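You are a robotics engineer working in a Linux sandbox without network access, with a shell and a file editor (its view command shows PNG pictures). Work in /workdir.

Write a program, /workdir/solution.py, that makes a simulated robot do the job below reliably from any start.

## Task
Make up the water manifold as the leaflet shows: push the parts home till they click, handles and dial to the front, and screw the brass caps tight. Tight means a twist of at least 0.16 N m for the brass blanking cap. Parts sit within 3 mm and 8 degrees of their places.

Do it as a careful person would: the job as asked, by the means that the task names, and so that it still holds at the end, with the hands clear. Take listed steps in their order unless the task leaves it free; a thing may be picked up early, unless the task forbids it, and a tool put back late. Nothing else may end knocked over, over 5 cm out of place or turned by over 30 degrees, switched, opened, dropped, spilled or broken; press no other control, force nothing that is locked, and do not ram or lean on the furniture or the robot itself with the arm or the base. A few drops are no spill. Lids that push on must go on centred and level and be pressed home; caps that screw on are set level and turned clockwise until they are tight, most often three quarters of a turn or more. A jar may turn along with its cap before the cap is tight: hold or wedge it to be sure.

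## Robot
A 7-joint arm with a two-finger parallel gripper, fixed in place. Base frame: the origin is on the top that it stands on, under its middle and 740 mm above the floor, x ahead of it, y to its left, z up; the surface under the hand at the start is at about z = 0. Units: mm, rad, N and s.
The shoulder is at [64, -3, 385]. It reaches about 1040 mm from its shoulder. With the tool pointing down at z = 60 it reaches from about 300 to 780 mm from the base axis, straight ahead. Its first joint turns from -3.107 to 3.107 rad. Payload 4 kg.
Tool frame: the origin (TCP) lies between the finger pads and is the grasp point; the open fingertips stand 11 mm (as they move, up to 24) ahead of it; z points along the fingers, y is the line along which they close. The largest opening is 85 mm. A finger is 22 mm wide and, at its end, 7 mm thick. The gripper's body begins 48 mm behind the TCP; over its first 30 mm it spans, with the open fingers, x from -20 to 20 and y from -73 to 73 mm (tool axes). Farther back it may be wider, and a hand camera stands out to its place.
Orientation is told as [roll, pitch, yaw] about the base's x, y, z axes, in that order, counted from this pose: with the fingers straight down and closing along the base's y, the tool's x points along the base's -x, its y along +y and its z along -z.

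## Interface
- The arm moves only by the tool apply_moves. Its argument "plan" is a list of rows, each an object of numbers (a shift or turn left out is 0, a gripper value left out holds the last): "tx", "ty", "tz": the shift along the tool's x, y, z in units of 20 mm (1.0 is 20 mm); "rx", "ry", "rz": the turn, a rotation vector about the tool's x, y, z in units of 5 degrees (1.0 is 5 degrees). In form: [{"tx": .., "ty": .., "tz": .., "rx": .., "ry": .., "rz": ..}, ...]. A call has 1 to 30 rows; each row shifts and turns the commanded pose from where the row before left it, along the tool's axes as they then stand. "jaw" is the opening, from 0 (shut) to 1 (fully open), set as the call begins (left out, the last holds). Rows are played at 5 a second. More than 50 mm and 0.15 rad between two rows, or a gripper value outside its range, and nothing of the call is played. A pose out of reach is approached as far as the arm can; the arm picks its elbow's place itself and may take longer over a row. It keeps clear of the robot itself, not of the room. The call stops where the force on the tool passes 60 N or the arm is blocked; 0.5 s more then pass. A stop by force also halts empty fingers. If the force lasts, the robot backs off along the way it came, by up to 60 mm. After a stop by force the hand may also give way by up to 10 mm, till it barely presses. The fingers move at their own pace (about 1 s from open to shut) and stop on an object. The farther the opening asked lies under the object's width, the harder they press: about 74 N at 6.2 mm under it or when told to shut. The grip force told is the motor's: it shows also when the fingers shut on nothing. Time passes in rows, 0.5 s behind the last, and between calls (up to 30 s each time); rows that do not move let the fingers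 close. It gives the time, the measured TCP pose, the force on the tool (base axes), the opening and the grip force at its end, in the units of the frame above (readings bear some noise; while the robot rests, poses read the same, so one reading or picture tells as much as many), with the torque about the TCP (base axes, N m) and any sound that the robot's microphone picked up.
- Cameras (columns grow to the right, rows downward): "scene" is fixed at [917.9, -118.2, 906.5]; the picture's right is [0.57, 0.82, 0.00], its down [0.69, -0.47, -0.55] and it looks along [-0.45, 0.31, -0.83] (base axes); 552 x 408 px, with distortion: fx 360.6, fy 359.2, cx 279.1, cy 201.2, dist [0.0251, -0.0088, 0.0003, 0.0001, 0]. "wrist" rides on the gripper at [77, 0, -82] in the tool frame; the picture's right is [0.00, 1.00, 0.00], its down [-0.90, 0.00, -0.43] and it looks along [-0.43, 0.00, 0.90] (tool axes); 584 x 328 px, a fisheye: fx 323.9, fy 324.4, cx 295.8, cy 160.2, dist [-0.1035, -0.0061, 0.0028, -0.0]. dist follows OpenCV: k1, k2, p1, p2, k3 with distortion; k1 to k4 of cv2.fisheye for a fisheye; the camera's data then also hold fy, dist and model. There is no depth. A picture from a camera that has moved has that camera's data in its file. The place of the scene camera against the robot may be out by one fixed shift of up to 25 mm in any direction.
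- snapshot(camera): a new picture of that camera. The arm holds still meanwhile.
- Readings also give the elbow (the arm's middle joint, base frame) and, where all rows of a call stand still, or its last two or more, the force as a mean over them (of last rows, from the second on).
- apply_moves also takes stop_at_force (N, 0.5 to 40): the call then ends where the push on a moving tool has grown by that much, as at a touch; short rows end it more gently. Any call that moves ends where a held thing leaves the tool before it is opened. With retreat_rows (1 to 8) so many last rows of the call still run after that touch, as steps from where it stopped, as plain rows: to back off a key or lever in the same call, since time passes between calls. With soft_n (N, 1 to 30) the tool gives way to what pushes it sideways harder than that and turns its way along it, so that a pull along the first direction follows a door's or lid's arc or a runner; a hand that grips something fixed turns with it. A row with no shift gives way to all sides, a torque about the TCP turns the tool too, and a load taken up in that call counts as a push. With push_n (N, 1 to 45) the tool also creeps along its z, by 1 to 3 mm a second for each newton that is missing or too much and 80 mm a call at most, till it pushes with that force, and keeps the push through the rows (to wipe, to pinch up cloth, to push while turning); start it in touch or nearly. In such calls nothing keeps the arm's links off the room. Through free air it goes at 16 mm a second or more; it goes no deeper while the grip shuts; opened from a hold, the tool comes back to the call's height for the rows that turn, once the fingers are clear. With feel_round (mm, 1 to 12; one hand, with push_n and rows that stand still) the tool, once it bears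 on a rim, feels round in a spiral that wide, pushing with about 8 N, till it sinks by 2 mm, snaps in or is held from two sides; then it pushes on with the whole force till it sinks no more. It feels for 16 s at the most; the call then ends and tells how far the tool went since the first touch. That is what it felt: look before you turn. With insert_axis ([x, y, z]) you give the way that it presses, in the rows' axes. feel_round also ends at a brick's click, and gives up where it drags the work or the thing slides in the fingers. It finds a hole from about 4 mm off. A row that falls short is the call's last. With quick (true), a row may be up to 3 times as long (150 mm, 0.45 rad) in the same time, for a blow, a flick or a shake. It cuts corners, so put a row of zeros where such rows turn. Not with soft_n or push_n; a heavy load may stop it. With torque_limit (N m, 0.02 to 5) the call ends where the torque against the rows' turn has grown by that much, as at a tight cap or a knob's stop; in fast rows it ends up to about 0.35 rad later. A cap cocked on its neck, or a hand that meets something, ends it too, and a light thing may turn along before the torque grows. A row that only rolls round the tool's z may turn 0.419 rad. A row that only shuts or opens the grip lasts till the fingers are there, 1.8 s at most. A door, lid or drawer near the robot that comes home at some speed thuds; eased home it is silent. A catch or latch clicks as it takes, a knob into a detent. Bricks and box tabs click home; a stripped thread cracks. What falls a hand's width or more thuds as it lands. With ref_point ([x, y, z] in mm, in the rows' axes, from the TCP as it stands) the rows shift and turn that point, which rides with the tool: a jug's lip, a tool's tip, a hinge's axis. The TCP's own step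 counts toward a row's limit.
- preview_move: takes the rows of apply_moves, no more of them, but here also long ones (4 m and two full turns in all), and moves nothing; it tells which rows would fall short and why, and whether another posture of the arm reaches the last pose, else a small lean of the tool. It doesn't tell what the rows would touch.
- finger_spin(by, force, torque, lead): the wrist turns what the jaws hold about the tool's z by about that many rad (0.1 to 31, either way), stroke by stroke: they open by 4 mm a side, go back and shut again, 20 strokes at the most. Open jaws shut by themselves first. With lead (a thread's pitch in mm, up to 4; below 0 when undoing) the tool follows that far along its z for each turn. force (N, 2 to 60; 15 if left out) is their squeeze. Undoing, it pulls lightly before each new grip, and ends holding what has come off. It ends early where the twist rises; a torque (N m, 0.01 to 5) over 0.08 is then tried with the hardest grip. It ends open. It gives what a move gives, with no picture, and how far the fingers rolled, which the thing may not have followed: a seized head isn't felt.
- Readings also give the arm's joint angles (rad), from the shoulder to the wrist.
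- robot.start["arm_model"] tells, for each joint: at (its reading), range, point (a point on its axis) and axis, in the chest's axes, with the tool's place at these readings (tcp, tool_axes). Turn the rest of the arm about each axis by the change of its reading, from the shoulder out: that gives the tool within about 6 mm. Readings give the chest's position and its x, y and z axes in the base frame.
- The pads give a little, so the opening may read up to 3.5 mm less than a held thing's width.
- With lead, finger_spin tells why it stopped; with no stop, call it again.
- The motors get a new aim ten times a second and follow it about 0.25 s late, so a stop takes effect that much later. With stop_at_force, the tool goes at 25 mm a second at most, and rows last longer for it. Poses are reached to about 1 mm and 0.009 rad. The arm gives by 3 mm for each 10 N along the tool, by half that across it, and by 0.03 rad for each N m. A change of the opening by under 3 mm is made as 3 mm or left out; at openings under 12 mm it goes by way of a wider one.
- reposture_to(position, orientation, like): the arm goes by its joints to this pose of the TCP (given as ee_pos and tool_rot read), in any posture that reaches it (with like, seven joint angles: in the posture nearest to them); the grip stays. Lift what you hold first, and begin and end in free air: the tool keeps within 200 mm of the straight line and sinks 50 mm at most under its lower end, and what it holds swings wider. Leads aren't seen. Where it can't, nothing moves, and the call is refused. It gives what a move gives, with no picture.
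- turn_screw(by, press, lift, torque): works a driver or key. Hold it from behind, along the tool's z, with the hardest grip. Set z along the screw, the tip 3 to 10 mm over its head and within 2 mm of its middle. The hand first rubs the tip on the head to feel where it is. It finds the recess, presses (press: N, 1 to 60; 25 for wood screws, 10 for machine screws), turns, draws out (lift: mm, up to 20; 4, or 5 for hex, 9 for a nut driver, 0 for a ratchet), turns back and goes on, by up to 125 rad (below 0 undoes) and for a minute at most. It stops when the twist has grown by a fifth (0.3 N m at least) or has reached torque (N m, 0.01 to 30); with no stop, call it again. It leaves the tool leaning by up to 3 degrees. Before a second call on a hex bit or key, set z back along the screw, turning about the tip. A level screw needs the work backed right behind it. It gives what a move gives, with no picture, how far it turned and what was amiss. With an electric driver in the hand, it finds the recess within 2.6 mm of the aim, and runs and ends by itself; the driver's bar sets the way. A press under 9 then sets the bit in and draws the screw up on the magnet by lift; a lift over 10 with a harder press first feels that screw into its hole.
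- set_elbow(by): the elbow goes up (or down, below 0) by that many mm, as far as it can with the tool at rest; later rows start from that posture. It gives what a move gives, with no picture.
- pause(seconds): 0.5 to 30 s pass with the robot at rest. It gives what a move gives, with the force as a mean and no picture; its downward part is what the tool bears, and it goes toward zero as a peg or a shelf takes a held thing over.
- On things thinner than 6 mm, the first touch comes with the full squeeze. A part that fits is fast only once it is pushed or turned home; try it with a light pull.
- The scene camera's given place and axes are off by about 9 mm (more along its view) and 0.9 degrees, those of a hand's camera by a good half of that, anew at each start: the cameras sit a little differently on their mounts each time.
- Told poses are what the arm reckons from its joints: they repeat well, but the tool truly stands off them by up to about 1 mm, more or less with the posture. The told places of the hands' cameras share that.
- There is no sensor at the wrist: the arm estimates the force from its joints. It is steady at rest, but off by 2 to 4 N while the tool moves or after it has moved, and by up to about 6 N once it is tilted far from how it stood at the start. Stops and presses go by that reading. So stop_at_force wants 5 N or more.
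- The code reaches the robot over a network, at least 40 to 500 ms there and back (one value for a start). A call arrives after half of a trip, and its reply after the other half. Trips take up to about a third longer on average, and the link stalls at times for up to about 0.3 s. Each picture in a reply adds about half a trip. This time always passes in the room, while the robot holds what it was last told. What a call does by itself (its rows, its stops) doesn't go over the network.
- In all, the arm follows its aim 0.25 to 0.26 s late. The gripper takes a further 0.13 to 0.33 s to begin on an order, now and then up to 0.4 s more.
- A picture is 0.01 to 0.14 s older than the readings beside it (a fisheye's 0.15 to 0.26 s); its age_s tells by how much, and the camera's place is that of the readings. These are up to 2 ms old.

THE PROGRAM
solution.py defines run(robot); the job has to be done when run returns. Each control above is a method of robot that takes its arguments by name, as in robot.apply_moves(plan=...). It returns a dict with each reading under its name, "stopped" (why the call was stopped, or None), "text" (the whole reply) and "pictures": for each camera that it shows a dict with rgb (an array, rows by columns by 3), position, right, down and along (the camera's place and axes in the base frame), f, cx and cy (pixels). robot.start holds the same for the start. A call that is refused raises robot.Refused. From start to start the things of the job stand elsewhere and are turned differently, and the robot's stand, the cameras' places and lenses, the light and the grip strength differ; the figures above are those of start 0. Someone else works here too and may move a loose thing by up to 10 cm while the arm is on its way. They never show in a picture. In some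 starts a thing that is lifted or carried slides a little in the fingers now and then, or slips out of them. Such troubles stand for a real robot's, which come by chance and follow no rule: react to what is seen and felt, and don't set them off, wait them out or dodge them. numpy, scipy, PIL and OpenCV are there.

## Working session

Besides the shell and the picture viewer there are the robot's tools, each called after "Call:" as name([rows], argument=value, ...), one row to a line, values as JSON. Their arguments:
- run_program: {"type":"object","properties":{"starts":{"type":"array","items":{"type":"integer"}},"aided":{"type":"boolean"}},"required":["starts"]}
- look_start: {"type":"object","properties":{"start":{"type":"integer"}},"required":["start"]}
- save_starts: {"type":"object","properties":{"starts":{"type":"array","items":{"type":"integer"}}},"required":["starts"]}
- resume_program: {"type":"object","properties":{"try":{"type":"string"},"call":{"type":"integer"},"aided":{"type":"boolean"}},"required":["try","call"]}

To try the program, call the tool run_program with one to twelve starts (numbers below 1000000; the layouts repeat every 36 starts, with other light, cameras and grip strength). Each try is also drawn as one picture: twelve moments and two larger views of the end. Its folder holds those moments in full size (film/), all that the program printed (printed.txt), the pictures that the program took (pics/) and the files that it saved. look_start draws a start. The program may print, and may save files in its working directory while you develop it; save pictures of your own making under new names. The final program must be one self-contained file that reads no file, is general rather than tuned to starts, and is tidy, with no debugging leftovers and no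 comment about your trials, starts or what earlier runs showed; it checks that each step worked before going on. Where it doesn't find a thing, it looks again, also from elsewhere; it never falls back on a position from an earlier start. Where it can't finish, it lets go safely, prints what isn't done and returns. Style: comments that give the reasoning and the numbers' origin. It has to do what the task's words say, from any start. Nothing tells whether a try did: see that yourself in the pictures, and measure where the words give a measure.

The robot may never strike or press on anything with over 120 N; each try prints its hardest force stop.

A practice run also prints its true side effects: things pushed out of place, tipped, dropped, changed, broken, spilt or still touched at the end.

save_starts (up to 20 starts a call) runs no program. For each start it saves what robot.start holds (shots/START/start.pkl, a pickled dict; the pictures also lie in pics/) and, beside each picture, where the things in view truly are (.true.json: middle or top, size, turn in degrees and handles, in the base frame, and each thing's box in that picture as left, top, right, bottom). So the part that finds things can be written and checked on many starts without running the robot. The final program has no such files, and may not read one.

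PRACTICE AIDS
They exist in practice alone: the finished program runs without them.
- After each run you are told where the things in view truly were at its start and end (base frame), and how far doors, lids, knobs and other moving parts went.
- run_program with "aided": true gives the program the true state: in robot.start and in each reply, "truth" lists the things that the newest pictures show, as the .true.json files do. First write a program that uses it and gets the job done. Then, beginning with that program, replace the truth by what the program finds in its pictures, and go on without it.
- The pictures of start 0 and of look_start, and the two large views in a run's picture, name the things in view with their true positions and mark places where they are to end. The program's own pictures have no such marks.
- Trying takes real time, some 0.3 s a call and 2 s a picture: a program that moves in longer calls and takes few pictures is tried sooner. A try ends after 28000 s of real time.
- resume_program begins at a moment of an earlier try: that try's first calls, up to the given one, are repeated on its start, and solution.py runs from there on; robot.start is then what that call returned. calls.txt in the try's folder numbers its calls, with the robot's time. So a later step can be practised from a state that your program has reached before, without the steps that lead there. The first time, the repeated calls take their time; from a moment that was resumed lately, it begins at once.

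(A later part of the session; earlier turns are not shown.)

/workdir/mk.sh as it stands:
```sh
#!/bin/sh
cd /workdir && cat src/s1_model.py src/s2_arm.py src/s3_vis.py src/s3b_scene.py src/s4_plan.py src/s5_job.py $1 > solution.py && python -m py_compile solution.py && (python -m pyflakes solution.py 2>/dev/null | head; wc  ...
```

```bash
cd /workdir && cat dev.py && ./mk.sh src/d_wrap.py
```

```text
# offline helpers
import sys,time,pickle,json,glob,os
def load_src(parts=('s1_model','s2_arm','s3_vis','s3b_scene','s4_plan','s5_job')):
    g={}
    for p in parts:
        f=f'/workdir/src/{p}.py'
        if os.path.exists(f): exec(compile(open(f).read(),f,'exec'),g)
    return g
globals().update({k:v for k,v in load_src().items() if not k.startswith('__')})
exec(open('/workdir/src/d_truth.py').read())
import cam0
np.set_printoptions(precision=2,suppress=True,linewidth=170)
class FakeRobot:
    class Refused(Exception): pass
    def __init__(s,start): s.start=start
def layout(s):
    f=f'/workdir/truth/{s%36}.json'
    return json.load(open(f)) if os.path.exists(f) else cam0.truth(s%36)
def data(run):
    d=pickle.load(open((glob.glob(f'/workdir/runs/{run}*/data.pkl') or sorted(glob.glob(f'/workdir/runs/*_start{run}/data.pkl')))[-1],'rb'))
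    for s in d['shots']: s['pic']['rgb']=cv2.imdecode(s['pic']['png'],1)[:,:,::-1].copy()
    return d
def sheet(ims,cols,path,scale=1):
    ims=[cv2.resize(i,None,fx=scale,fy=scale,interpolation=cv2.INTER_AREA if scale<1 else cv2.INTER_CUBIC) for i in ims]
    while len(ims)%cols: ims.append(ims[0]*0)
    cv2.imwrite(path,np.vstack([np.hstack(ims[i:i+cols]) for i in range(0,len(ims),cols)])[:,:,::-1])
RUNS={int(k):v for k,v in json.load(open('/workdir/truth/runs.json')).items()}
def setup(l,calibrated=False):
    """layout l: data, true bench, true things, arm, camera, views"""
    d=data(RUNS[l]); st=dict(d['start']); st['pictures']=cam0.load(l)['pictures']
    B,W=true_world(layout(l)); arm=Arm(FakeRobot(st),lambda:W); cam=Camera(arm)
    arm.reading=dict(st); arm.reading['pictures']={'wrist':d['shots'][0]['pic']}; cam=Camera(arm)
    cam.in_tool=frame((76.9,0,-81.2),(-0.432,0,0.902),Y)
    if calibrated: cam.mount=mount_of(MOUNTS[l])
    views=[]
    for s in d['shots']:
        v=View(s['pic'],cam,s['width']); v.label=s['label']; views.append(v)
    cam.learn_wood(views[:2])
    return d,B,W,arm,cam,views
def draw(im,v,things,col=(255,0,255),k=1):
    for t in things:
        for s in t.solids:
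            p,_=s.outline(carry(np.linalg.inv(t.pose),v.eye[None])[0],3)
            p=carry(t.pose,p); p=p[in_sight(p,v.eye,things)]
            for u in v.project(p): cv2.circle(im,tuple(np.round(((u+.5)*k-.5)*16).astype(int)),0,col,-1,cv2.LINE_8,4)
    return im
MOUNTS={int(k):np.array(v) for k,v in json.load(open('/workdir/truth/mounts.json')).items()}
def mount_of(m): return shift(m[:3])@turn(m[3:6])
if os.path.exists('/workdir/truth/mounts2.json'): REF=MOUNTS; MOUNTS={int(k):np.array(v) for k,v in json.load(open('/workdir/truth/mounts2.json')).items()}
cv2.setNumThreads(1)
1746 solution.py
```

Call:
run_program(starts=[36,38,39,43])

```text
start 36: the program ran to its end; ended at 374 s after 174 calls; force stops 0; side effects: none; picture: runs/032_start36/film.png
truly, at the start (base frame, mm): long copper pipe middle [80.0, 298.0, 54.0], turned 0.0 degrees; short copper pipe middle [224.0, 298.0, 39.0], turned 0.0 degrees; long copper pipe middle [128.0, 298.0, 54.0], turned 0.0 degrees; short copper pipe middle [176.0, 298.0, 39.0], turned 0.0 degrees; blue service valve middle [865.0, 140.0, 14.0], turned 128.0 degrees; red service valve middle [595.0, 397.0, 14.0], turned 78.0 degrees; green service valve middle [640.0, 94.0, 14.0], turned 176.0 degrees; brass blanking cap middle [621.0, 214.0, 9.0], turned 72.0 degrees; brass blanking cap middle [715.0, 202.0, 9.0], turned -107.0 degrees; brass blanking cap middle [736.0, 292.0, 9.0], turned -119.0 degrees; straight coupler middle [315.0, 359.0, 13.0], turned 130.0 degrees; test gauge middle [179.0, 182.0, 12.0], turned -95.0 degrees; manifold leaflet middle [322.0, 519.0, 133.0], turned -7.0 degrees
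truly, at the end (base frame, mm): short copper pipe middle [519.0, 213.0, 82.0], turned -29.0 degrees; long copper pipe middle [453.0, 213.0, 97.0], turned -57.0 degrees; short copper pipe middle [387.0, 213.0, 82.0], turned -13.0 degrees; blue service valve middle [320.0, 206.0, 154.0], turned -6.0 degrees; red service valve middle [595.0, 397.0, 14.0], turned 78.0 degrees; green service valve middle [640.0, 94.0, 14.0], turned 176.0 degrees; brass blanking cap middle [621.0, 214.0, 9.0], turned 72.0 degrees; brass blanking cap middle [715.0, 202.0, 9.0], turned -107.0 degrees; brass blanking cap middle [736.0, 292.0, 9.0], turned -119.0 degrees; straight coupler middle [315.0, 359.0, 13.0], turned 130.0 degrees; test gauge middle [179.0, 182.0, 12.0], turned -95.0 degrees; manifold leaflet middle [322.0, 519.0, 133.0], turned -7.0 degrees
#142 trouble: the blue valve does not show on its seat
#147 trouble: the blue valve does not show on its seat
#152 trouble: the blue valve does not show on its seat
#157 trouble: the blue valve does not show on its seat
#162 trouble: the blue valve does not show on its seat
#167 trouble: the blue valve does not show on its seat
#172 trouble: the blue valve does not show on its seat
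#174 not done: blue valve, red valve, green valve, coupler, cap, cap, cap, gauge

start 38: the program ran to its end; ended at 246 s after 129 calls; force stops 0; side effects: none; picture: runs/032_start38/film.png
truly, at the start (base frame, mm): long copper pipe middle [298.0, 620.0, 54.0], turned -90.0 degrees; short copper pipe middle [298.0, 476.0, 39.0], turned -90.0 degrees; long copper pipe middle [298.0, 572.0, 54.0], turned -90.0 degrees; short copper pipe middle [298.0, 524.0, 39.0], turned -90.0 degrees; blue service valve middle [42.0, 351.0, 14.0], turned -177.0 degrees; red service valve middle [390.0, -199.0, 14.0], turned -84.0 degrees; green service valve middle [417.0, 80.0, 14.0], turned 122.0 degrees; brass blanking cap middle [242.0, 75.0, 9.0], turned -67.0 degrees; brass blanking cap middle [200.0, -87.0, 9.0], turned -124.0 degrees; brass blanking cap middle [361.0, -120.0, 9.0], turned 114.0 degrees; straight coupler middle [363.0, 267.0, 13.0], turned 151.0 degrees; test gauge middle [360.0, 453.0, 12.0], turned -12.0 degrees; manifold leaflet middle [533.0, 357.0, 133.0], turned -97.0 degrees
truly, at the end (base frame, mm): long copper pipe middle [213.0, 247.0, 97.0], turned -92.0 degrees; short copper pipe middle [213.0, 313.0, 82.0], turned -81.0 degrees; long copper pipe middle [213.0, 379.0, 97.0], turned -99.0 degrees; short copper pipe middle [213.0, 181.0, 83.0], turned -125.0 degrees; blue service valve middle [42.0, 351.0, 14.0], turned -177.0 degrees; red service valve middle [390.0, -199.0, 14.0], turned -84.0 degrees; green service valve middle [417.0, 80.0, 14.0], turned 122.0 degrees; brass blanking cap middle [242.0, 75.0, 9.0], turned -67.0 degrees; brass blanking cap middle [200.0, -87.0, 9.0], turned -124.0 degrees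; brass blanking cap middle [361.0, -120.0, 9.0], turned 114.0 degrees; straight coupler middle [363.0, 267.0, 13.0], turned 151.0 degrees; test gauge middle [360.0, 453.0, 12.0], turned -12.0 degrees
#115 trouble: the way is out of reach
#117 trouble: the way is out of reach
#119 trouble: the way is out of reach
#121 trouble: the way is out of reach
#123 trouble: the way is out of reach
#125 trouble: the way is out of reach
#127 trouble: the way is out of reach
#129 not done: short pipe, blue valve, red valve, green valve, coupler, cap, cap, cap, gauge

start 39: the program ran to its end; ended at 403 s after 183 calls; force stops 0; side effects: none; picture: runs/032_start39/film.png
truly, at the start (base frame, mm): long copper pipe middle [770.0, 152.0, 54.0], turned -180.0 degrees; short copper pipe middle [626.0, 152.0, 39.0], turned -180.0 degrees; long copper pipe middle [722.0, 152.0, 54.0], turned -180.0 degrees; short copper pipe middle [674.0, 152.0, 39.0], turned -180.0 degrees; blue service valve middle [407.0, 405.0, 14.0], turned 66.0 degrees; red service valve middle [40.0, 293.0, 14.0], turned 2.0 degrees; green service valve middle [329.0, 473.0, 14.0], turned -89.0 degrees; brass blanking cap middle [203.0, 198.0, 9.0], turned 98.0 degrees; brass blanking cap middle [163.0, 86.0, 9.0], turned -49.0 degrees; brass blanking cap middle [174.0, 302.0, 9.0], turned -164.0 degrees; straight coupler middle [554.0, 372.0, 13.0], turned 46.0 degrees; test gauge middle [612.0, 94.0, 12.0], turned -104.0 degrees; manifold leaflet middle [396.0, -83.0, 133.0], turned 173.0 degrees
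truly, at the end (base frame, mm): long copper pipe middle [529.0, 237.0, 97.0], turned -170.0 degrees; short copper pipe middle [463.0, 237.0, 82.0], turned -150.0 degrees; long copper pipe middle [397.0, 237.0, 97.0], turned -154.0 degrees; short copper pipe middle [331.0, 237.0, 82.0], turned -155.0 degrees; blue service valve middle [530.0, 243.0, 154.0], turned 170.0 degrees; red service valve middle [40.0, 293.0, 14.0], turned 2.0 degrees; green service valve middle [329.0, 473.0, 14.0], turned -89.0 degrees; brass blanking cap middle [203.0, 198.0, 9.0], turned 98.0 degrees; brass blanking cap middle [163.0, 86.0, 9.0], turned -49.0 degrees; brass blanking cap middle [174.0, 302.0, 9.0], turned -164.0 degrees; straight coupler middle [554.0, 372.0, 13.0], turned 46.0 degrees; test gauge middle [666.0, 58.0, 12.0], turned -108.0 degrees; manifold leaflet middle [396.0, -83.0, 133.0], turned 173.0 degrees
#151 trouble: the blue valve does not show on its seat
#156 trouble: the blue valve does not show on its seat
#161 trouble: the blue valve does not show on its seat
#166 trouble: the blue valve does not show on its seat
#171 trouble: the blue valve does not show on its seat
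#176 trouble: the blue valve does not show on its seat
#181 trouble: the blue valve does not show on its seat
#183 not done: blue valve, red valve, green valve, coupler, cap, cap, cap, gauge

start 43: the program ran to its end; ended at 376 s after 201 calls; force stops 0; side effects: none; picture: runs/032_start43/film.png
truly, at the start (base frame, mm): long copper pipe middle [80.0, 298.0, 54.0], turned 0.0 degrees; short copper pipe middle [224.0, 298.0, 39.0], turned 0.0 degrees; long copper pipe middle [128.0, 298.0, 54.0], turned 0.0 degrees; short copper pipe middle [176.0, 298.0, 39.0], turned 0.0 degrees; blue service valve middle [389.0, 84.0, 14.0], turned 102.0 degrees; red service valve middle [575.0, 131.0, 14.0], turned -107.0 degrees; green service valve middle [499.0, 55.0, 14.0], turned -1.0 degrees; brass blanking cap middle [607.0, 338.0, 9.0], turned -166.0 degrees; brass blanking cap middle [782.0, 285.0, 9.0], turned 27.0 degrees; brass blanking cap middle [802.0, 161.0, 9.0], turned 66.0 degrees; straight coupler middle [260.0, 140.0, 13.0], turned 71.0 degrees; test gauge middle [357.0, 337.0, 12.0], turned 26.0 degrees; manifold leaflet middle [385.0, 520.0, 133.0], turned 0.0 degrees
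truly, at the end (base frame, mm): long copper pipe middle [321.0, 213.0, 97.0], turned -11.0 degrees; short copper pipe middle [519.0, 213.0, 82.0], turned -25.0 degrees; long copper pipe middle [453.0, 213.0, 97.0], turned -55.0 degrees; short copper pipe middle [387.0, 213.0, 82.0], turned -17.0 degrees; blue service valve middle [321.0, 207.0, 154.0], turned -3.0 degrees; red service valve middle [575.0, 131.0, 14.0], turned -107.0 degrees; green service valve middle [499.0, 55.0, 14.0], turned -1.0 degrees; brass blanking cap middle [607.0, 338.0, 9.0], turned -166.0 degrees; brass blanking cap middle [782.0, 285.0, 9.0], turned 27.0 degrees; brass blanking cap middle [802.0, 161.0, 9.0], turned 66.0 degrees; straight coupler middle [260.0, 140.0, 13.0], turned 71.0 degrees; test gauge middle [357.0, 337.0, 12.0], turned 26.0 degrees; manifold leaflet middle [385.0, 520.0, 133.0], turned 0.0 degrees
#169 trouble: the blue valve does not show on its seat
#174 trouble: the blue valve does not show on its seat
#179 trouble: the blue valve does not show on its seat
#184 trouble: the blue valve does not show on its seat
#189 trouble: the blue valve does not show on its seat
#194 trouble: the blue valve does not show on its seat
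#199 trouble: the blue valve does not show on its seat
#201 not done: blue valve, red valve, green valve, coupler, cap, cap, cap, gauge
```

```bash
cd /workdir && cut -c1-210 runs/032_start36/log.txt | head -170
```

```text
#1 6.9 apply_moves30  p=[459.1, 120.2, 455.9] F=[0.6, 0.0, 1.3] w=85.2 q=[0.7, 0.3, 0.5, 1.4, -0.1, 1.5, 0.6]  
#2 9.8 apply_moves10  p=[459.6, 0.6, 498.8] F=[-1.1, -0.1, 0.1] w=85.2 q=[0.6, 0.2, 0.8, 1.4, -0.2, 1.6, 0.2]  
#3 11.2 pause {'seconds': 0.5} p=[459.9, 0.8, 498.3] F=[-1.1, -0.3, 0.2] w=85.2 q=[0.6, 0.2, 0.8, 1.4, -0.2, 1.6, 0.2]  
#4 snapshot 0 find_manifold/logged
#5 13.6 apply_moves4  p=[535.8, 1.6, 535.0] F=[0.1, 0.2, -0.3] w=85.2 q=[0.7, 0.0, 0.7, 1.5, -0.0, 1.1, 0.0]  
#6 15.1 pause {'seconds': 0.5} p=[535.5, 1.5, 534.8] F=[0.2, 0.4, -0.5] w=85.2 q=[0.7, 0.0, 0.7, 1.5, -0.0, 1.1, 0.0]  
#7 snapshot 1 find_manifold/logged
#8 20.7 apply_moves9  p=[398.4, 207.4, 367.4] F=[1.2, -1.3, -0.2] w=85.2 q=[0.9, -0.0, 0.3, 2.1, 0.1, 0.6, -0.1]  
#9 22.1 pause {'seconds': 0.5} p=[398.9, 207.1, 367.7] F=[1.2, -1.3, -0.2] w=85.2 q=[0.9, -0.0, 0.3, 2.1, 0.0, 0.6, -0.1]  
#10 snapshot 2 find_manifold/logged
#11 26.4 apply_moves9  p=[400.5, 424.3, 505.1] F=[0.5, -1.6, -0.8] w=85.2 q=[1.1, 0.2, 0.3, 1.4, -0.1, 1.1, 0.1]  
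#12 27.8 pause {'seconds': 0.5} p=[400.6, 423.9, 505.1] F=[0.4, -1.4, -0.9] w=85.2 q=[1.1, 0.2, 0.3, 1.4, -0.1, 1.1, 0.1]  
#13 snapshot 3 find_leaflet/logged
#14 33.1 apply_moves12  p=[442.3, 235.8, 209.4] F=[0.0, -0.7, 0.2] w=85.2 q=[0.8, 0.6, 0.4, 1.8, -0.2, 0.8, 0.2]  
#15 34.5 pause {'seconds': 0.5} p=[442.3, 235.9, 209.4] F=[0.2, -0.2, -0.1] w=85.2 q=[0.8, 0.6, 0.4, 1.8, -0.2, 0.8, 0.2]  
#16 snapshot 4 survey/logged
#17 41.1 apply_moves24  p=[406.1, 242.7, 209.6] F=[0.5, -0.3, 0.4] w=85.2 q=[0.5, 0.5, -0.2, 1.8, 0.1, 0.8, 1.6]  
#18 42.5 pause {'seconds': 0.5} p=[406.3, 242.8, 209.6] F=[0.5, -0.3, 0.3] w=85.2 q=[0.5, 0.5, -0.2, 1.8, 0.1, 0.8, 1.6]  
#19 snapshot 5 survey/logged
#20 50.3 apply_moves30  p=[424.1, 212.2, 209.2] F=[-0.6, 0.5, 0.4] w=85.2 q=[0.9, 0.6, 0.5, 1.9, -0.4, 0.8, -0.2]  
#21 54.0 apply_moves14  p=[431.8, 197.0, 209.9] F=[-0.5, 1.9, -0.9] w=85.2 q=[1.0, 0.6, 0.8, 1.9, -0.6, 0.9, -1.1]  
#22 55.4 pause {'seconds': 0.5} p=[432.0, 197.0, 209.9] F=[-0.6, 1.9, -0.9] w=85.2 q=[1.0, 0.6, 0.8, 1.9, -0.6, 0.9, -1.1]  
#23 snapshot 6 survey/logged
#24 63.8 apply_moves16  p=[145.8, 381.4, 234.0] F=[1.4, 1.5, -0.4] w=85.2 q=[1.8, 0.7, 0.6, 1.6, -0.1, 1.2, -1.1]  
#25 65.2 pause {'seconds': 0.5} p=[146.3, 381.4, 233.8] F=[1.3, 1.6, -0.4] w=85.2 q=[1.8, 0.7, 0.6, 1.6, -0.1, 1.2, -1.1]  
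#26 snapshot 7 look_aslant/logged
#27 91.3 apply_moves18  p=[80.3, 317.4, 173.0] F=[0.6, 1.9, 2.2] w=85.2 q=[1.5, 0.5, 0.0, 2.2, -0.0, 0.5, 0.1]  
#28 92.7 pause {'seconds': 0.5} p=[80.4, 317.6, 172.9] F=[0.6, 2.1, 2.2] w=85.2 q=[1.5, 0.5, 0.0, 2.2, -0.0, 0.5, 0.1]  
#29 snapshot 8 look_aslant/logged
#30 97.0 apply_moves1 {'jaw': 0.4117647058823529} p=[80.4, 317.6, 173.0] F=[0.8, 2.1, 2.3] w=35.2 q=[1.5, 0.5, 0.0, 2.2, -0.0, 0.5, 0.1]  
#31 99.0 apply_moves6  p=[98.3, 316.2, 190.8] F=[-1.5, 1.3, 0.3] w=35.2 q=[1.4, 0.5, 0.2, 2.0, -0.3, 0.9, -0.3]  
#32 100.5 pause {'seconds': 0.5} p=[98.4, 316.3, 190.8] F=[-1.6, 1.2, 0.3] w=35.2 q=[1.4, 0.5, 0.2, 2.0, -0.3, 0.9, -0.3]  
#33 snapshot 9 pick/logged
#34 105.9 apply_moves18 {'stop_at_force': 9} p=[81.9, 299.4, 103.4] F=[0.2, 1.0, 0.8] w=35.2 q=[1.4, 0.7, 0.1, 2.1, -0.4, 0.6, -0.2]  
#35 107.8 apply_moves1 {'jaw': 0.0} p=[81.9, 299.5, 103.4] F=[0.5, 1.0, 1.3] w=14.8 q=[1.4, 0.7, 0.1, 2.1, -0.4, 0.6, -0.2]  
#36 110.0 apply_moves7 {'stop_at_force': 25} p=[81.8, 299.4, 133.5] F=[-0.8, 0.3, -0.8] w=14.8 q=[1.4, 0.6, 0.1, 2.1, -0.3, 0.6, -0.2]  
#37 113.7 apply_moves13  p=[324.4, 214.9, 191.9] F=[-0.2, 2.5, 0.6] w=14.8 q=[0.9, 0.6, 0.3, 1.9, -0.2, 0.9, 0.1]  
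#38 117.2 apply_moves13 {'stop_at_force': 7} p=[323.9, 214.8, 154.0] F=[0.7, 0.9, 2.4] w=14.8 q=[0.8, 0.7, 0.3, 1.9, -0.2, 0.8, 0.2]  
>>   insert long pipe: touched False at 9.2 F [0.7 0.9 2.4]
#39 119.0 apply_moves1 {'jaw': 0.3270588235294118} p=[323.9, 214.8, 153.9] F=[1.0, 0.8, 2.5] w=28.1 q=[0.8, 0.7, 0.3, 1.9, -0.2, 0.8, 0.2]  
#40 120.3 apply_moves2  p=[324.5, 215.5, 214.3] F=[-1.1, 0.3, -1.3] w=28.4 q=[0.9, 0.5, 0.3, 1.9, -0.2, 1.0, 0.1]  
#41 121.9 apply_moves1 {'jaw': 0.0} p=[324.3, 215.3, 213.8] F=[-1.3, 0.0, -1.2] w=0.0 q=[0.9, 0.5, 0.3, 1.9, -0.2, 1.0, 0.1]  
#42 123.6 apply_moves4  p=[320.8, 213.0, 203.0] F=[-0.6, 1.7, 0.8] w=0.0 q=[0.9, 0.4, 0.2, 2.2, -0.1, 0.6, 0.2]  
#43 125.7 apply_moves6 {'stop_at_force': 7} p=[321.3, 213.5, 177.2] F=[-0.1, 2.1, 1.9] w=0.0 q=[0.8, 0.5, 0.2, 2.2, -0.2, 0.5, 0.3]  
#44 127.7 apply_moves7 {'stop_at_force': 7} p=[321.6, 213.5, 170.8] F=[0.1, 2.6, 0.3] w=0.0 q=[0.8, 0.5, 0.2, 2.2, -0.2, 0.5, 0.3]  stopped in row 5: the force on the tool changed by as much as was asked; the c
#45 129.1 apply_moves2  p=[322.2, 214.1, 170.7] F=[-0.3, 2.0, 6.7] w=0.0 q=[0.8, 0.5, 0.2, 2.2, -0.2, 0.5, 0.3]  
#46 130.5 apply_moves2  p=[322.9, 214.9, 170.3] F=[-1.6, 1.3, 17.0] w=0.0 q=[0.8, 0.5, 0.2, 2.2, -0.2, 0.5, 0.3]  
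#47 131.8 apply_moves2  p=[321.9, 214.0, 169.5] F=[-2.0, -0.5, 22.4] w=0.0 q=[0.8, 0.5, 0.2, 2.2, -0.2, 0.5, 0.3] snap 
>>   press long pipe: 1.7/[0, 2, 7] ['1.3/[-2, 1, 17]', '0.5/[-2, 0, 22]'] ['snap']
#48 133.6 apply_moves4  p=[321.2, 213.5, 200.7] F=[-0.4, 1.6, -0.7] w=0.0 q=[0.8, 0.4, 0.2, 2.2, -0.1, 0.6, 0.2]  
#49 136.0 apply_moves1 {'jaw': 1.0} p=[321.2, 213.5, 201.1] F=[-0.8, 1.3, -0.7] w=85.2 q=[0.8, 0.4, 0.2, 2.2, -0.1, 0.6, 0.2]  
#50 138.7 apply_moves8  p=[164.6, 319.1, 155.0] F=[-0.1, 1.2, 0.0] w=85.2 q=[1.6, 0.5, 0.2, 2.2, 0.1, 0.4, -0.2]  
#51 140.1 pause {'seconds': 0.5} p=[165.0, 319.2, 155.2] F=[0.2, 1.2, 0.0] w=85.2 q=[1.6, 0.5, 0.2, 2.2, 0.1, 0.4, -0.2]  
#52 snapshot 10 look_aslant/logged
#53 144.7 apply_moves1 {'jaw': 0.4117647058823529} p=[165.0, 319.2, 155.2] F=[-0.1, 1.3, 0.0] w=34.8 q=[1.6, 0.5, 0.2, 2.2, 0.1, 0.4, -0.2]  
#54 146.4 apply_moves4  p=[175.7, 298.9, 161.8] F=[0.0, -0.1, 0.2] w=34.8 q=[1.3, 0.5, 0.2, 2.2, -0.2, 0.4, -0.2]  
#55 147.9 pause {'seconds': 0.5} p=[176.0, 299.1, 162.1] F=[-0.2, -0.1, 0.3] w=34.8 q=[1.3, 0.5, 0.2, 2.2, -0.2, 0.4, -0.2]  
#56 snapshot 11 pick/logged
#57 153.7 apply_moves19 {'stop_at_force': 9} p=[176.0, 299.6, 72.2] F=[-0.6, 1.0, 0.6] w=34.8 q=[1.2, 0.7, 0.0, 2.3, -0.2, 0.1, -0.2]  
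#58 155.6 apply_moves1 {'jaw': 0.0} p=[176.5, 299.4, 72.4] F=[0.8, 0.7, 0.7] w=14.8 q=[1.2, 0.7, 0.0, 2.3, -0.2, 0.1, -0.2]  
#59 157.9 apply_moves7 {'stop_at_force': 25} p=[176.0, 299.3, 102.7] F=[0.7, 1.8, -1.1] w=14.8 q=[1.2, 0.6, 0.1, 2.3, -0.2, 0.2, -0.2]  
#60 161.1 apply_moves11  p=[387.1, 212.7, 160.6] F=[-0.9, 0.3, 0.4] w=14.8 q=[0.7, 0.6, 0.2, 2.0, -0.2, 0.6, 0.2]  
#61 164.6 apply_moves13 {'stop_at_force': 7} p=[387.7, 213.0, 122.6] F=[1.0, -0.3, 0.9] w=14.8 q=[0.7, 0.7, 0.2, 2.1, -0.2, 0.4, 0.2]  
>>   insert short pipe: touched False at 7.3 F [ 1.  -0.3  0.9]
#62 166.1 apply_moves1 {'jaw': 0.3270588235294118} p=[387.7, 213.0, 122.6] F=[0.4, -0.4, 1.2] w=28.4 q=[0.7, 0.7, 0.2, 2.1, -0.2, 0.4, 0.2]  
#63 167.6 apply_moves3  p=[387.4, 212.7, 183.4] F=[-0.9, -0.1, -0.6] w=28.4 q=[0.7, 0.5, 0.2, 2.0, -0.2, 0.6, 0.2]  
#64 169.3 apply_moves1 {'jaw': 0.0} p=[387.0, 212.6, 182.9] F=[-0.8, 0.4, -0.6] w=0.0 q=[0.7, 0.5, 0.2, 2.0, -0.2, 0.6, 0.2]  
#65 170.5 apply_moves1  p=[387.4, 212.6, 171.7] F=[0.1, 0.7, 1.9] w=0.0 q=[0.7, 0.5, 0.2, 2.0, -0.2, 0.6, 0.2]  
#66 172.6 apply_moves6 {'stop_at_force': 7} p=[387.6, 212.9, 145.7] F=[-0.6, 0.3, 0.0] w=0.0 q=[0.7, 0.6, 0.2, 2.0, -0.2, 0.5, 0.2]  
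#67 174.7 apply_moves7 {'stop_at_force': 7} p=[387.7, 213.1, 140.8] F=[-0.4, 0.5, 0.6] w=0.0 q=[0.7, 0.6, 0.2, 2.0, -0.2, 0.5, 0.2]  stopped in row 6: the force on the tool changed by as much as was asked; the 
#68 176.0 apply_moves2  p=[388.1, 213.3, 140.7] F=[-1.2, -0.4, 7.0] w=0.0 q=[0.7, 0.6, 0.2, 2.0, -0.2, 0.5, 0.2]  
#69 177.4 apply_moves2  p=[388.4, 213.7, 140.6] F=[-2.7, -1.0, 16.2] w=0.0 q=[0.7, 0.6, 0.2, 2.0, -0.3, 0.5, 0.2]  
#70 178.8 apply_moves2  p=[388.3, 213.9, 140.6] F=[-2.9, -1.3, 22.3] w=0.0 q=[0.7, 0.6, 0.2, 2.0, -0.3, 0.5, 0.2]  
#71 180.2 apply_moves2  p=[388.4, 214.1, 140.5] F=[-4.1, -2.1, 29.3] w=0.0 q=[0.7, 0.6, 0.2, 2.0, -0.3, 0.5, 0.2]  
#72 181.6 apply_moves2  p=[388.6, 214.1, 140.5] F=[-4.4, -2.2, 37.9] w=0.0 q=[0.7, 0.6, 0.2, 2.0, -0.3, 0.5, 0.2]  
#73 182.9 apply_moves2  p=[388.1, 213.8, 139.6] F=[-5.9, -3.8, 43.5] w=0.0 q=[0.7, 0.6, 0.2, 2.0, -0.3, 0.5, 0.2] snap 
>>   press short pipe: 1.7/[-1, 0, 7] ['1.5/[-4, -2, 38]', '0.6/[-6, -4, 44]'] ['snap']
#74 184.8 apply_moves5  p=[386.9, 213.1, 171.5] F=[1.2, 0.4, -0.4] w=0.0 q=[0.7, 0.5, 0.2, 2.0, -0.2, 0.6, 0.2]  
#75 187.2 apply_moves1 {'jaw': 1.0} p=[386.9, 213.1, 171.0] F=[1.3, 0.3, -0.3] w=84.8 q=[0.7, 0.6, 0.2, 2.0, -0.2, 0.6, 0.2]  
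#76 190.0 apply_moves9  p=[128.1, 318.5, 171.0] F=[1.1, -0.1, 0.5] w=84.8 q=[1.3, 0.5, -0.0, 2.2, 0.0, 0.5, 0.2]  
#77 191.4 pause {'seconds': 0.5} p=[128.6, 318.4, 171.3] F=[1.2, -0.1, 0.3] w=84.8 q=[1.3, 0.5, -0.0, 2.2, 0.0, 0.5, 0.2]  
#78 snapshot 12 look_aslant/logged
#79 195.9 apply_moves1 {'jaw': 0.4117647058823529} p=[128.6, 318.4, 171.2] F=[1.1, 0.0, 0.3] w=35.2 q=[1.3, 0.5, -0.0, 2.2, 0.0, 0.5, 0.2]  
#80 197.6 apply_moves2  p=[128.1, 299.7, 192.6] F=[1.2, 0.7, 0.8] w=35.2 q=[1.3, 0.4, -0.0, 2.3, 0.0, 0.5, -0.1]  
#81 199.0 pause {'seconds': 0.5} p=[128.1, 300.1, 192.4] F=[1.2, 0.9, 0.8] w=35.2 q=[1.3, 0.4, -0.0, 2.3, 0.0, 0.5, -0.1]  
#82 snapshot 13 pick/logged
#83 204.4 apply_moves18 {'stop_at_force': 9} p=[127.8, 300.1, 102.2] F=[-0.3, 1.4, -0.1] w=35.2 q=[1.3, 0.6, -0.0, 2.3, 0.1, 0.2, -0.1]  
#84 206.3 apply_moves1 {'jaw': 0.0} p=[127.8, 300.0, 102.3] F=[-0.4, 1.3, 0.2] w=14.8 q=[1.3, 0.6, -0.0, 2.3, 0.1, 0.2, -0.1]  
#85 208.4 apply_moves6 {'stop_at_force': 25} p=[128.0, 300.2, 133.4] F=[0.1, 0.8, -1.2] w=14.8 q=[1.3, 0.6, -0.0, 2.3, 0.1, 0.3, -0.1]  
#86 212.6 apply_moves15  p=[452.7, 212.8, 191.0] F=[-0.2, 0.7, 0.3] w=14.8 q=[0.6, 0.6, 0.2, 1.8, -0.1, 0.7, 0.1]  
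#87 216.1 apply_moves13 {'stop_at_force': 7} p=[452.8, 212.2, 153.3] F=[-1.5, 1.8, 0.4] w=14.8 q=[0.6, 0.7, 0.1, 1.8, -0.1, 0.6, 0.1]  
>>   insert long pipe: touched False at 8.0 F [-1.5  1.8  0.4]
#88 217.7 apply_moves1 {'jaw': 0.3270588235294118} p=[452.8, 212.2, 153.4] F=[-2.0, 1.8, 0.5] w=28.4 q=[0.6, 0.7, 0.1, 1.8, -0.1, 0.6, 0.1]  
#89 219.2 apply_moves2  p=[452.8, 212.3, 213.5] F=[-0.4, 1.2, 0.8] w=28.4 q=[0.6, 0.6, 0.2, 1.8, -0.1, 0.8, 0.1]  
#90 221.0 apply_moves1 {'jaw': 0.0} p=[452.9, 212.3, 213.4] F=[-0.3, 1.2, 0.9] w=0.0 q=[0.6, 0.6, 0.2, 1.8, -0.1, 0.8, 0.1]  
#91 222.1 apply_moves1  p=[453.3, 212.9, 201.8] F=[-0.6, 0.7, 1.2] w=0.0 q=[0.6, 0.6, 0.1, 1.8, -0.1, 0.8, 0.1]  
#92 224.2 apply_moves6 {'stop_at_force': 7} p=[453.1, 212.9, 175.8] F=[1.2, 1.3, 0.4] w=0.0 q=[0.6, 0.6, 0.1, 1.8, -0.1, 0.7, 0.1]  
#93 226.4 apply_moves7 {'stop_at_force': 7} p=[454.0, 212.9, 170.9] F=[0.0, 0.6, 0.4] w=0.0 q=[0.6, 0.6, 0.1, 1.8, -0.1, 0.7, 0.1]  stopped in row 6: the force on the tool changed by as much as was asked; the c
#94 227.8 apply_moves2  p=[453.8, 213.2, 170.9] F=[0.7, 0.2, 5.8] w=0.0 q=[0.6, 0.6, 0.1, 1.8, -0.1, 0.7, 0.1]  
#95 229.1 apply_moves2  p=[454.7, 213.5, 170.8] F=[-0.2, -0.6, 13.3] w=0.0 q=[0.6, 0.6, 0.1, 1.8, -0.1, 0.7, 0.1]  
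#96 230.4 apply_moves2  p=[455.9, 213.9, 170.7] F=[-0.8, -0.5, 18.8] w=0.0 q=[0.6, 0.6, 0.1, 1.8, -0.1, 0.7, 0.1]  
#97 231.7 apply_moves2  p=[456.3, 214.2, 170.7] F=[-1.0, -0.3, 24.5] w=0.0 q=[0.6, 0.6, 0.1, 1.8, -0.1, 0.7, 0.1]  
#98 233.0 apply_moves2  p=[456.0, 213.9, 170.4] F=[-5.1, -1.7, 34.3] w=0.0 q=[0.6, 0.6, 0.1, 1.8, -0.1, 0.7, 0.1] snap 
>>   press long pipe: 1.9/[1, 0, 6] ['1.7/[-1, 0, 24]', '1.4/[-5, -2, 34]'] ['snap']
#99 234.8 apply_moves4  p=[452.0, 212.6, 201.3] F=[0.4, 0.1, 0.0] w=0.0 q=[0.6, 0.6, 0.1, 1.8, -0.1, 0.8, 0.1]  
#100 237.2 apply_moves1 {'jaw': 1.0} p=[452.3, 212.7, 201.0] F=[0.2, 0.2, 0.1] w=84.8 q=[0.6, 0.6, 0.1, 1.8, -0.1, 0.8, 0.1]  
#101 240.6 apply_moves12  p=[211.1, 319.0, 154.7] F=[-0.6, 1.2, 0.5] w=84.8 q=[1.3, 0.5, 0.1, 2.2, 0.2, 0.4, -0.2]  
#102 241.9 pause {'seconds': 0.5} p=[211.5, 319.2, 154.6] F=[-0.5, 1.4, 0.6] w=84.8 q=[1.3, 0.5, 0.1, 2.2, 0.2, 0.4, -0.2]  
#103 snapshot 14 look_aslant/logged
#104 246.4 apply_moves1 {'jaw': 0.4117647058823529} p=[211.5, 319.2, 154.6] F=[-0.7, 1.5, 0.6] w=35.2 q=[1.3, 0.5, 0.1, 2.2, 0.2, 0.4, -0.2]  
#105 247.9 apply_moves3  p=[222.7, 299.2, 161.2] F=[-1.7, 1.0, 0.4] w=35.2 q=[1.0, 0.5, -0.0, 2.2, 0.0, 0.4, -0.1]  
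#106 249.4 pause {'seconds': 0.5} p=[222.9, 299.5, 161.2] F=[-1.6, 1.2, 0.3] w=35.2 q=[1.0, 0.5, -0.0, 2.2, 0.0, 0.4, -0.1]  
#107 snapshot 15 pick/logged
#108 254.9 apply_moves18 {'stop_at_force': 9} p=[223.7, 298.8, 70.9] F=[0.0, 1.8, 1.3] w=35.2 q=[1.1, 0.8, -0.0, 2.2, 0.1, 0.2, -0.1]  
#109 256.8 apply_moves1 {'jaw': 0.0} p=[223.7, 298.5, 71.4] F=[0.7, 1.0, 1.7] w=14.8 q=[1.1, 0.8, -0.0, 2.2, 0.1, 0.2, -0.1]  
#110 259.0 apply_moves6 {'stop_at_force': 25} p=[222.9, 298.7, 101.7] F=[0.2, 1.6, 0.0] w=14.8 q=[1.1, 0.7, -0.0, 2.2, 0.1, 0.3, -0.1]  
#111 262.8 apply_moves14  p=[518.6, 212.1, 159.8] F=[-0.4, 1.4, 1.0] w=14.8 q=[0.5, 0.7, 0.1, 1.6, -0.1, 0.8, 0.1]  
#112 266.3 apply_moves13 {'stop_at_force': 7} p=[518.9, 212.6, 121.8] F=[-0.8, 0.4, 1.4] w=14.8 q=[0.5, 0.8, 0.1, 1.6, -0.1, 0.7, 0.1]  
>>   insert short pipe: touched False at 6.5 F [-0.8  0.4  1.4]
#113 267.8 apply_moves1 {'jaw': 0.3270588235294118} p=[518.9, 212.6, 121.7] F=[-1.5, 0.1, 1.3] w=28.4 q=[0.5, 0.8, 0.1, 1.6, -0.1, 0.7, 0.1]  
#114 269.1 apply_moves2  p=[518.2, 212.5, 183.0] F=[0.3, 0.4, 0.1] w=28.4 q=[0.5, 0.7, 0.1, 1.6, -0.1, 0.8, 0.1]  
#115 270.8 apply_moves1 {'jaw': 0.0} p=[518.2, 212.8, 182.4] F=[0.4, 0.6, 0.2] w=0.0 q=[0.5, 0.7, 0.1, 1.6, -0.1, 0.8, 0.1]  
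#116 272.0 apply_moves1  p=[517.7, 212.5, 170.5] F=[-0.4, 0.7, 1.0] w=0.0 q=[0.5, 0.7, 0.1, 1.6, -0.1, 0.8, 0.1]  
#117 274.1 apply_moves6 {'stop_at_force': 7} p=[518.5, 212.6, 145.4] F=[-0.1, 1.3, 1.5] w=0.0 q=[0.5, 0.8, 0.1, 1.6, -0.1, 0.7, 0.1]  
#118 276.2 apply_moves7 {'stop_at_force': 7} p=[518.7, 212.8, 141.1] F=[-1.1, 1.6, 0.7] w=0.0 q=[0.5, 0.8, 0.1, 1.6, -0.1, 0.7, 0.1]  stopped in row 5: the force on the tool changed by as much as was asked; the
#119 277.5 apply_moves2  p=[518.7, 212.7, 141.0] F=[-1.5, 1.6, 5.1] w=0.0 q=[0.5, 0.8, 0.1, 1.6, -0.1, 0.7, 0.1]  
#120 278.8 apply_moves2  p=[519.6, 213.3, 140.8] F=[-2.5, 1.2, 12.4] w=0.0 q=[0.5, 0.8, 0.1, 1.6, -0.1, 0.7, 0.1]  
#121 280.1 apply_moves2  p=[520.0, 213.4, 140.6] F=[-3.5, 0.9, 17.7] w=0.0 q=[0.5, 0.8, 0.1, 1.6, -0.1, 0.7, 0.1]  
#122 281.4 apply_moves2  p=[519.2, 213.0, 139.7] F=[-5.9, -1.1, 22.6] w=0.0 q=[0.5, 0.8, 0.1, 1.6, -0.1, 0.7, 0.1] snap 
>>   press short pipe: 2.0/[-2, 2, 5] ['1.6/[-4, 1, 18]', '0.7/[-6, -1, 23]'] ['snap']
#123 283.1 apply_moves4  p=[519.5, 212.3, 171.0] F=[0.5, 2.5, 0.1] w=0.0 q=[0.5, 0.7, 0.1, 1.6, -0.1, 0.8, 0.1]  
#124 285.5 apply_moves1 {'jaw': 1.0} p=[519.3, 212.4, 170.5] F=[0.7, 2.6, 0.4] w=84.8 q=[0.5, 0.7, 0.1, 1.6, -0.1, 0.8, 0.1]  
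#125 288.6 apply_moves10  p=[830.4, 131.2, 125.7] F=[0.4, 1.4, -0.5] w=84.8 q=[0.2, 1.1, 0.1, 1.0, -0.2, 0.6, 0.1]  
#126 290.0 pause {'seconds': 0.5} p=[830.1, 131.7, 126.1] F=[0.5, 1.4, -0.4] w=84.8 q=[0.2, 1.1, 0.1, 1.0, -0.2, 0.6, 0.1]  
#127 snapshot 16 inspect/logged
#128 294.0 apply_moves1 {'jaw': 0.7176470588235294} p=[830.1, 131.6, 126.0] F=[0.3, 1.7, -0.4] w=60.8 q=[0.2, 1.1, 0.1, 1.0, -0.2, 0.6, 0.1]  
#129 296.8 apply_moves9  p=[804.3, 92.8, 89.1] F=[-0.3, 0.8, -1.1] w=60.8 q=[-0.4, 1.3, -0.7, 1.3, 0.0, 0.1, 0.9]  
#130 298.2 pause {'seconds': 0.5} p=[804.4, 92.4, 88.3] F=[-0.6, 0.9, -1.4] w=60.8 q=[-0.4, 1.3, -0.7, 1.3, 0.0, 0.1, 0.9]  
#131 snapshot 17 pick/logged
#132 303.6 apply_moves18 {'stop_at_force': 9} p=[855.4, 129.9, 24.9] F=[0.4, -0.1, -0.8] w=60.8 q=[-0.3, 1.4, -0.6, 1.0, 0.0, 0.2, 0.9]  
#133 306.0 apply_moves1 {'jaw': 0.0} p=[855.0, 130.0, 25.7] F=[0.8, 0.8, 0.6] w=42.0 q=[-0.3, 1.4, -0.6, 1.1, 0.0, 0.2, 0.9]  
#134 308.2 apply_moves6 {'stop_at_force': 25} p=[854.7, 130.2, 54.6] F=[0.1, 0.0, -1.6] w=41.6 q=[-0.3, 1.4, -0.6, 1.1, 0.0, 0.2, 0.9]  
#135 312.8 apply_moves18  p=[331.2, 205.5, 211.4] F=[-0.2, -0.3, 1.0] w=41.6 q=[0.2, 0.8, -0.2, 1.6, -0.3, 1.4, -0.4]  
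#136 316.3 apply_moves13 {'stop_at_force': 7} p=[331.3, 204.8, 173.7] F=[-0.6, -2.4, 1.9] w=41.6 q=[0.2, 0.9, -0.1, 1.6, -0.3, 1.3, -0.4]  
>>   insert blue valve: touched False at 6.2 F [-0.6 -2.4  1.9]
#137 318.3 apply_moves1 {'jaw': 0.6470588235294118} p=[331.3, 204.8, 173.2] F=[0.3, 1.5, 0.5] w=54.8 q=[0.2, 0.9, -0.1, 1.6, -0.3, 1.3, -0.4]  
#138 319.8 apply_moves2  p=[331.3, 205.5, 233.5] F=[-0.6, 1.1, 0.2] w=54.8 q=[0.2, 0.8, -0.2, 1.6, -0.3, 1.5, -0.4]  
#139 321.6 apply_moves1 {'jaw': 1.0} p=[331.4, 205.5, 233.2] F=[-0.5, 1.1, 0.2] w=85.2 q=[0.2, 0.8, -0.2, 1.6, -0.3, 1.5, -0.4]  
#140 326.9 apply_moves22  p=[285.0, 213.2, 265.6] F=[0.9, 0.5, -1.3] w=85.2 q=[1.4, 0.2, 0.2, 2.4, 0.7, 0.6, -1.9]  
#141 328.3 pause {'seconds': 0.5} p=[285.0, 213.2, 265.5] F=[0.8, 0.8, -0.8] w=85.2 q=[1.4, 0.2, 0.2, 2.4, 0.7, 0.6, -1.9]  
#142 snapshot 18 measure_front/logged
>> trouble: the blue valve does not show on its seat
#143 331.1 apply_moves2  p=[284.6, 213.2, 315.6] F=[-0.3, 1.1, -0.3] w=85.2 q=[1.3, 0.0, 0.2, 2.3, 0.6, 0.8, -1.8]  
#144 332.3 set_elbow {'by': 400} p=[284.5, 213.2, 315.5] F=[-0.5, 1.0, -0.2] w=85.2 q=[1.3, 0.0, 0.2, 2.3, 0.6, 0.8, -1.8]  OUT OF REACH
#145 333.9 apply_moves2  p=[284.5, 213.5, 266.7] F=[0.1, 1.1, -0.9] w=85.2 q=[1.3, 0.2, 0.2, 2.4, 0.7, 0.6, -1.9]  
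#146 335.3 pause {'seconds': 0.5} p=[284.8, 213.3, 266.8] F=[0.1, 0.5, -0.6] w=85.2 q=[1.3, 0.2, 0.2, 2.4, 0.7, 0.6, -1.9]  
#147 snapshot 19 measure_front/logged
>> trouble: the blue valve does not show on its seat
#148 338.1 apply_moves2  p=[284.1, 213.1, 316.4] F=[-0.1, 2.2, -1.9] w=85.2 q=[1.3, 0.0, 0.1, 2.3, 0.6, 0.8, -1.8]  
#149 339.5 set_elbow {'by': 400} p=[284.3, 213.2, 317.3] F=[-0.3, 2.0, -1.7] w=85.2 q=[1.3, 0.0, 0.1, 2.3, 0.6, 0.8, -1.8]  OUT OF REACH
#150 340.8 apply_moves2  p=[284.6, 212.4, 266.1] F=[0.4, 1.8, 0.4] w=85.2 q=[1.3, 0.2, 0.1, 2.4, 0.7, 0.6, -1.9]  
#151 342.2 pause {'seconds': 0.5} p=[284.6, 212.5, 266.6] F=[0.4, 1.8, 0.3] w=85.2 q=[1.3, 0.2, 0.1, 2.4, 0.7, 0.6, -1.9]  
#152 snapshot 20 measure_front/logged
>> trouble: the blue valve does not show on its seat
#153 345.0 apply_moves2  p=[285.0, 212.4, 316.9] F=[0.1, 1.2, -0.3] w=85.2 q=[1.3, 0.0, 0.1, 2.3, 0.6, 0.8, -1.8]  
#154 346.3 set_elbow {'by': 400} p=[284.9, 212.3, 316.8] F=[0.0, 1.3, -0.1] w=85.2 q=[1.3, 0.0, 0.1, 2.3, 0.6, 0.8, -1.8]  OUT OF REACH
#155 347.7 apply_moves2  p=[285.4, 212.4, 266.7] F=[-0.2, 1.0, -0.1] w=85.2 q=[1.3, 0.2, 0.1, 2.4, 0.7, 0.7, -1.9]  
#156 349.1 pause {'seconds': 0.5} p=[285.5, 212.3, 266.8] F=[-0.5, 1.5, 0.1] w=85.2 q=[1.3, 0.2, 0.1, 2.4, 0.7, 0.7, -1.9]  
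#157 snapshot 21 measure_front/logged
>> trouble: the blue valve does not show on its seat
```

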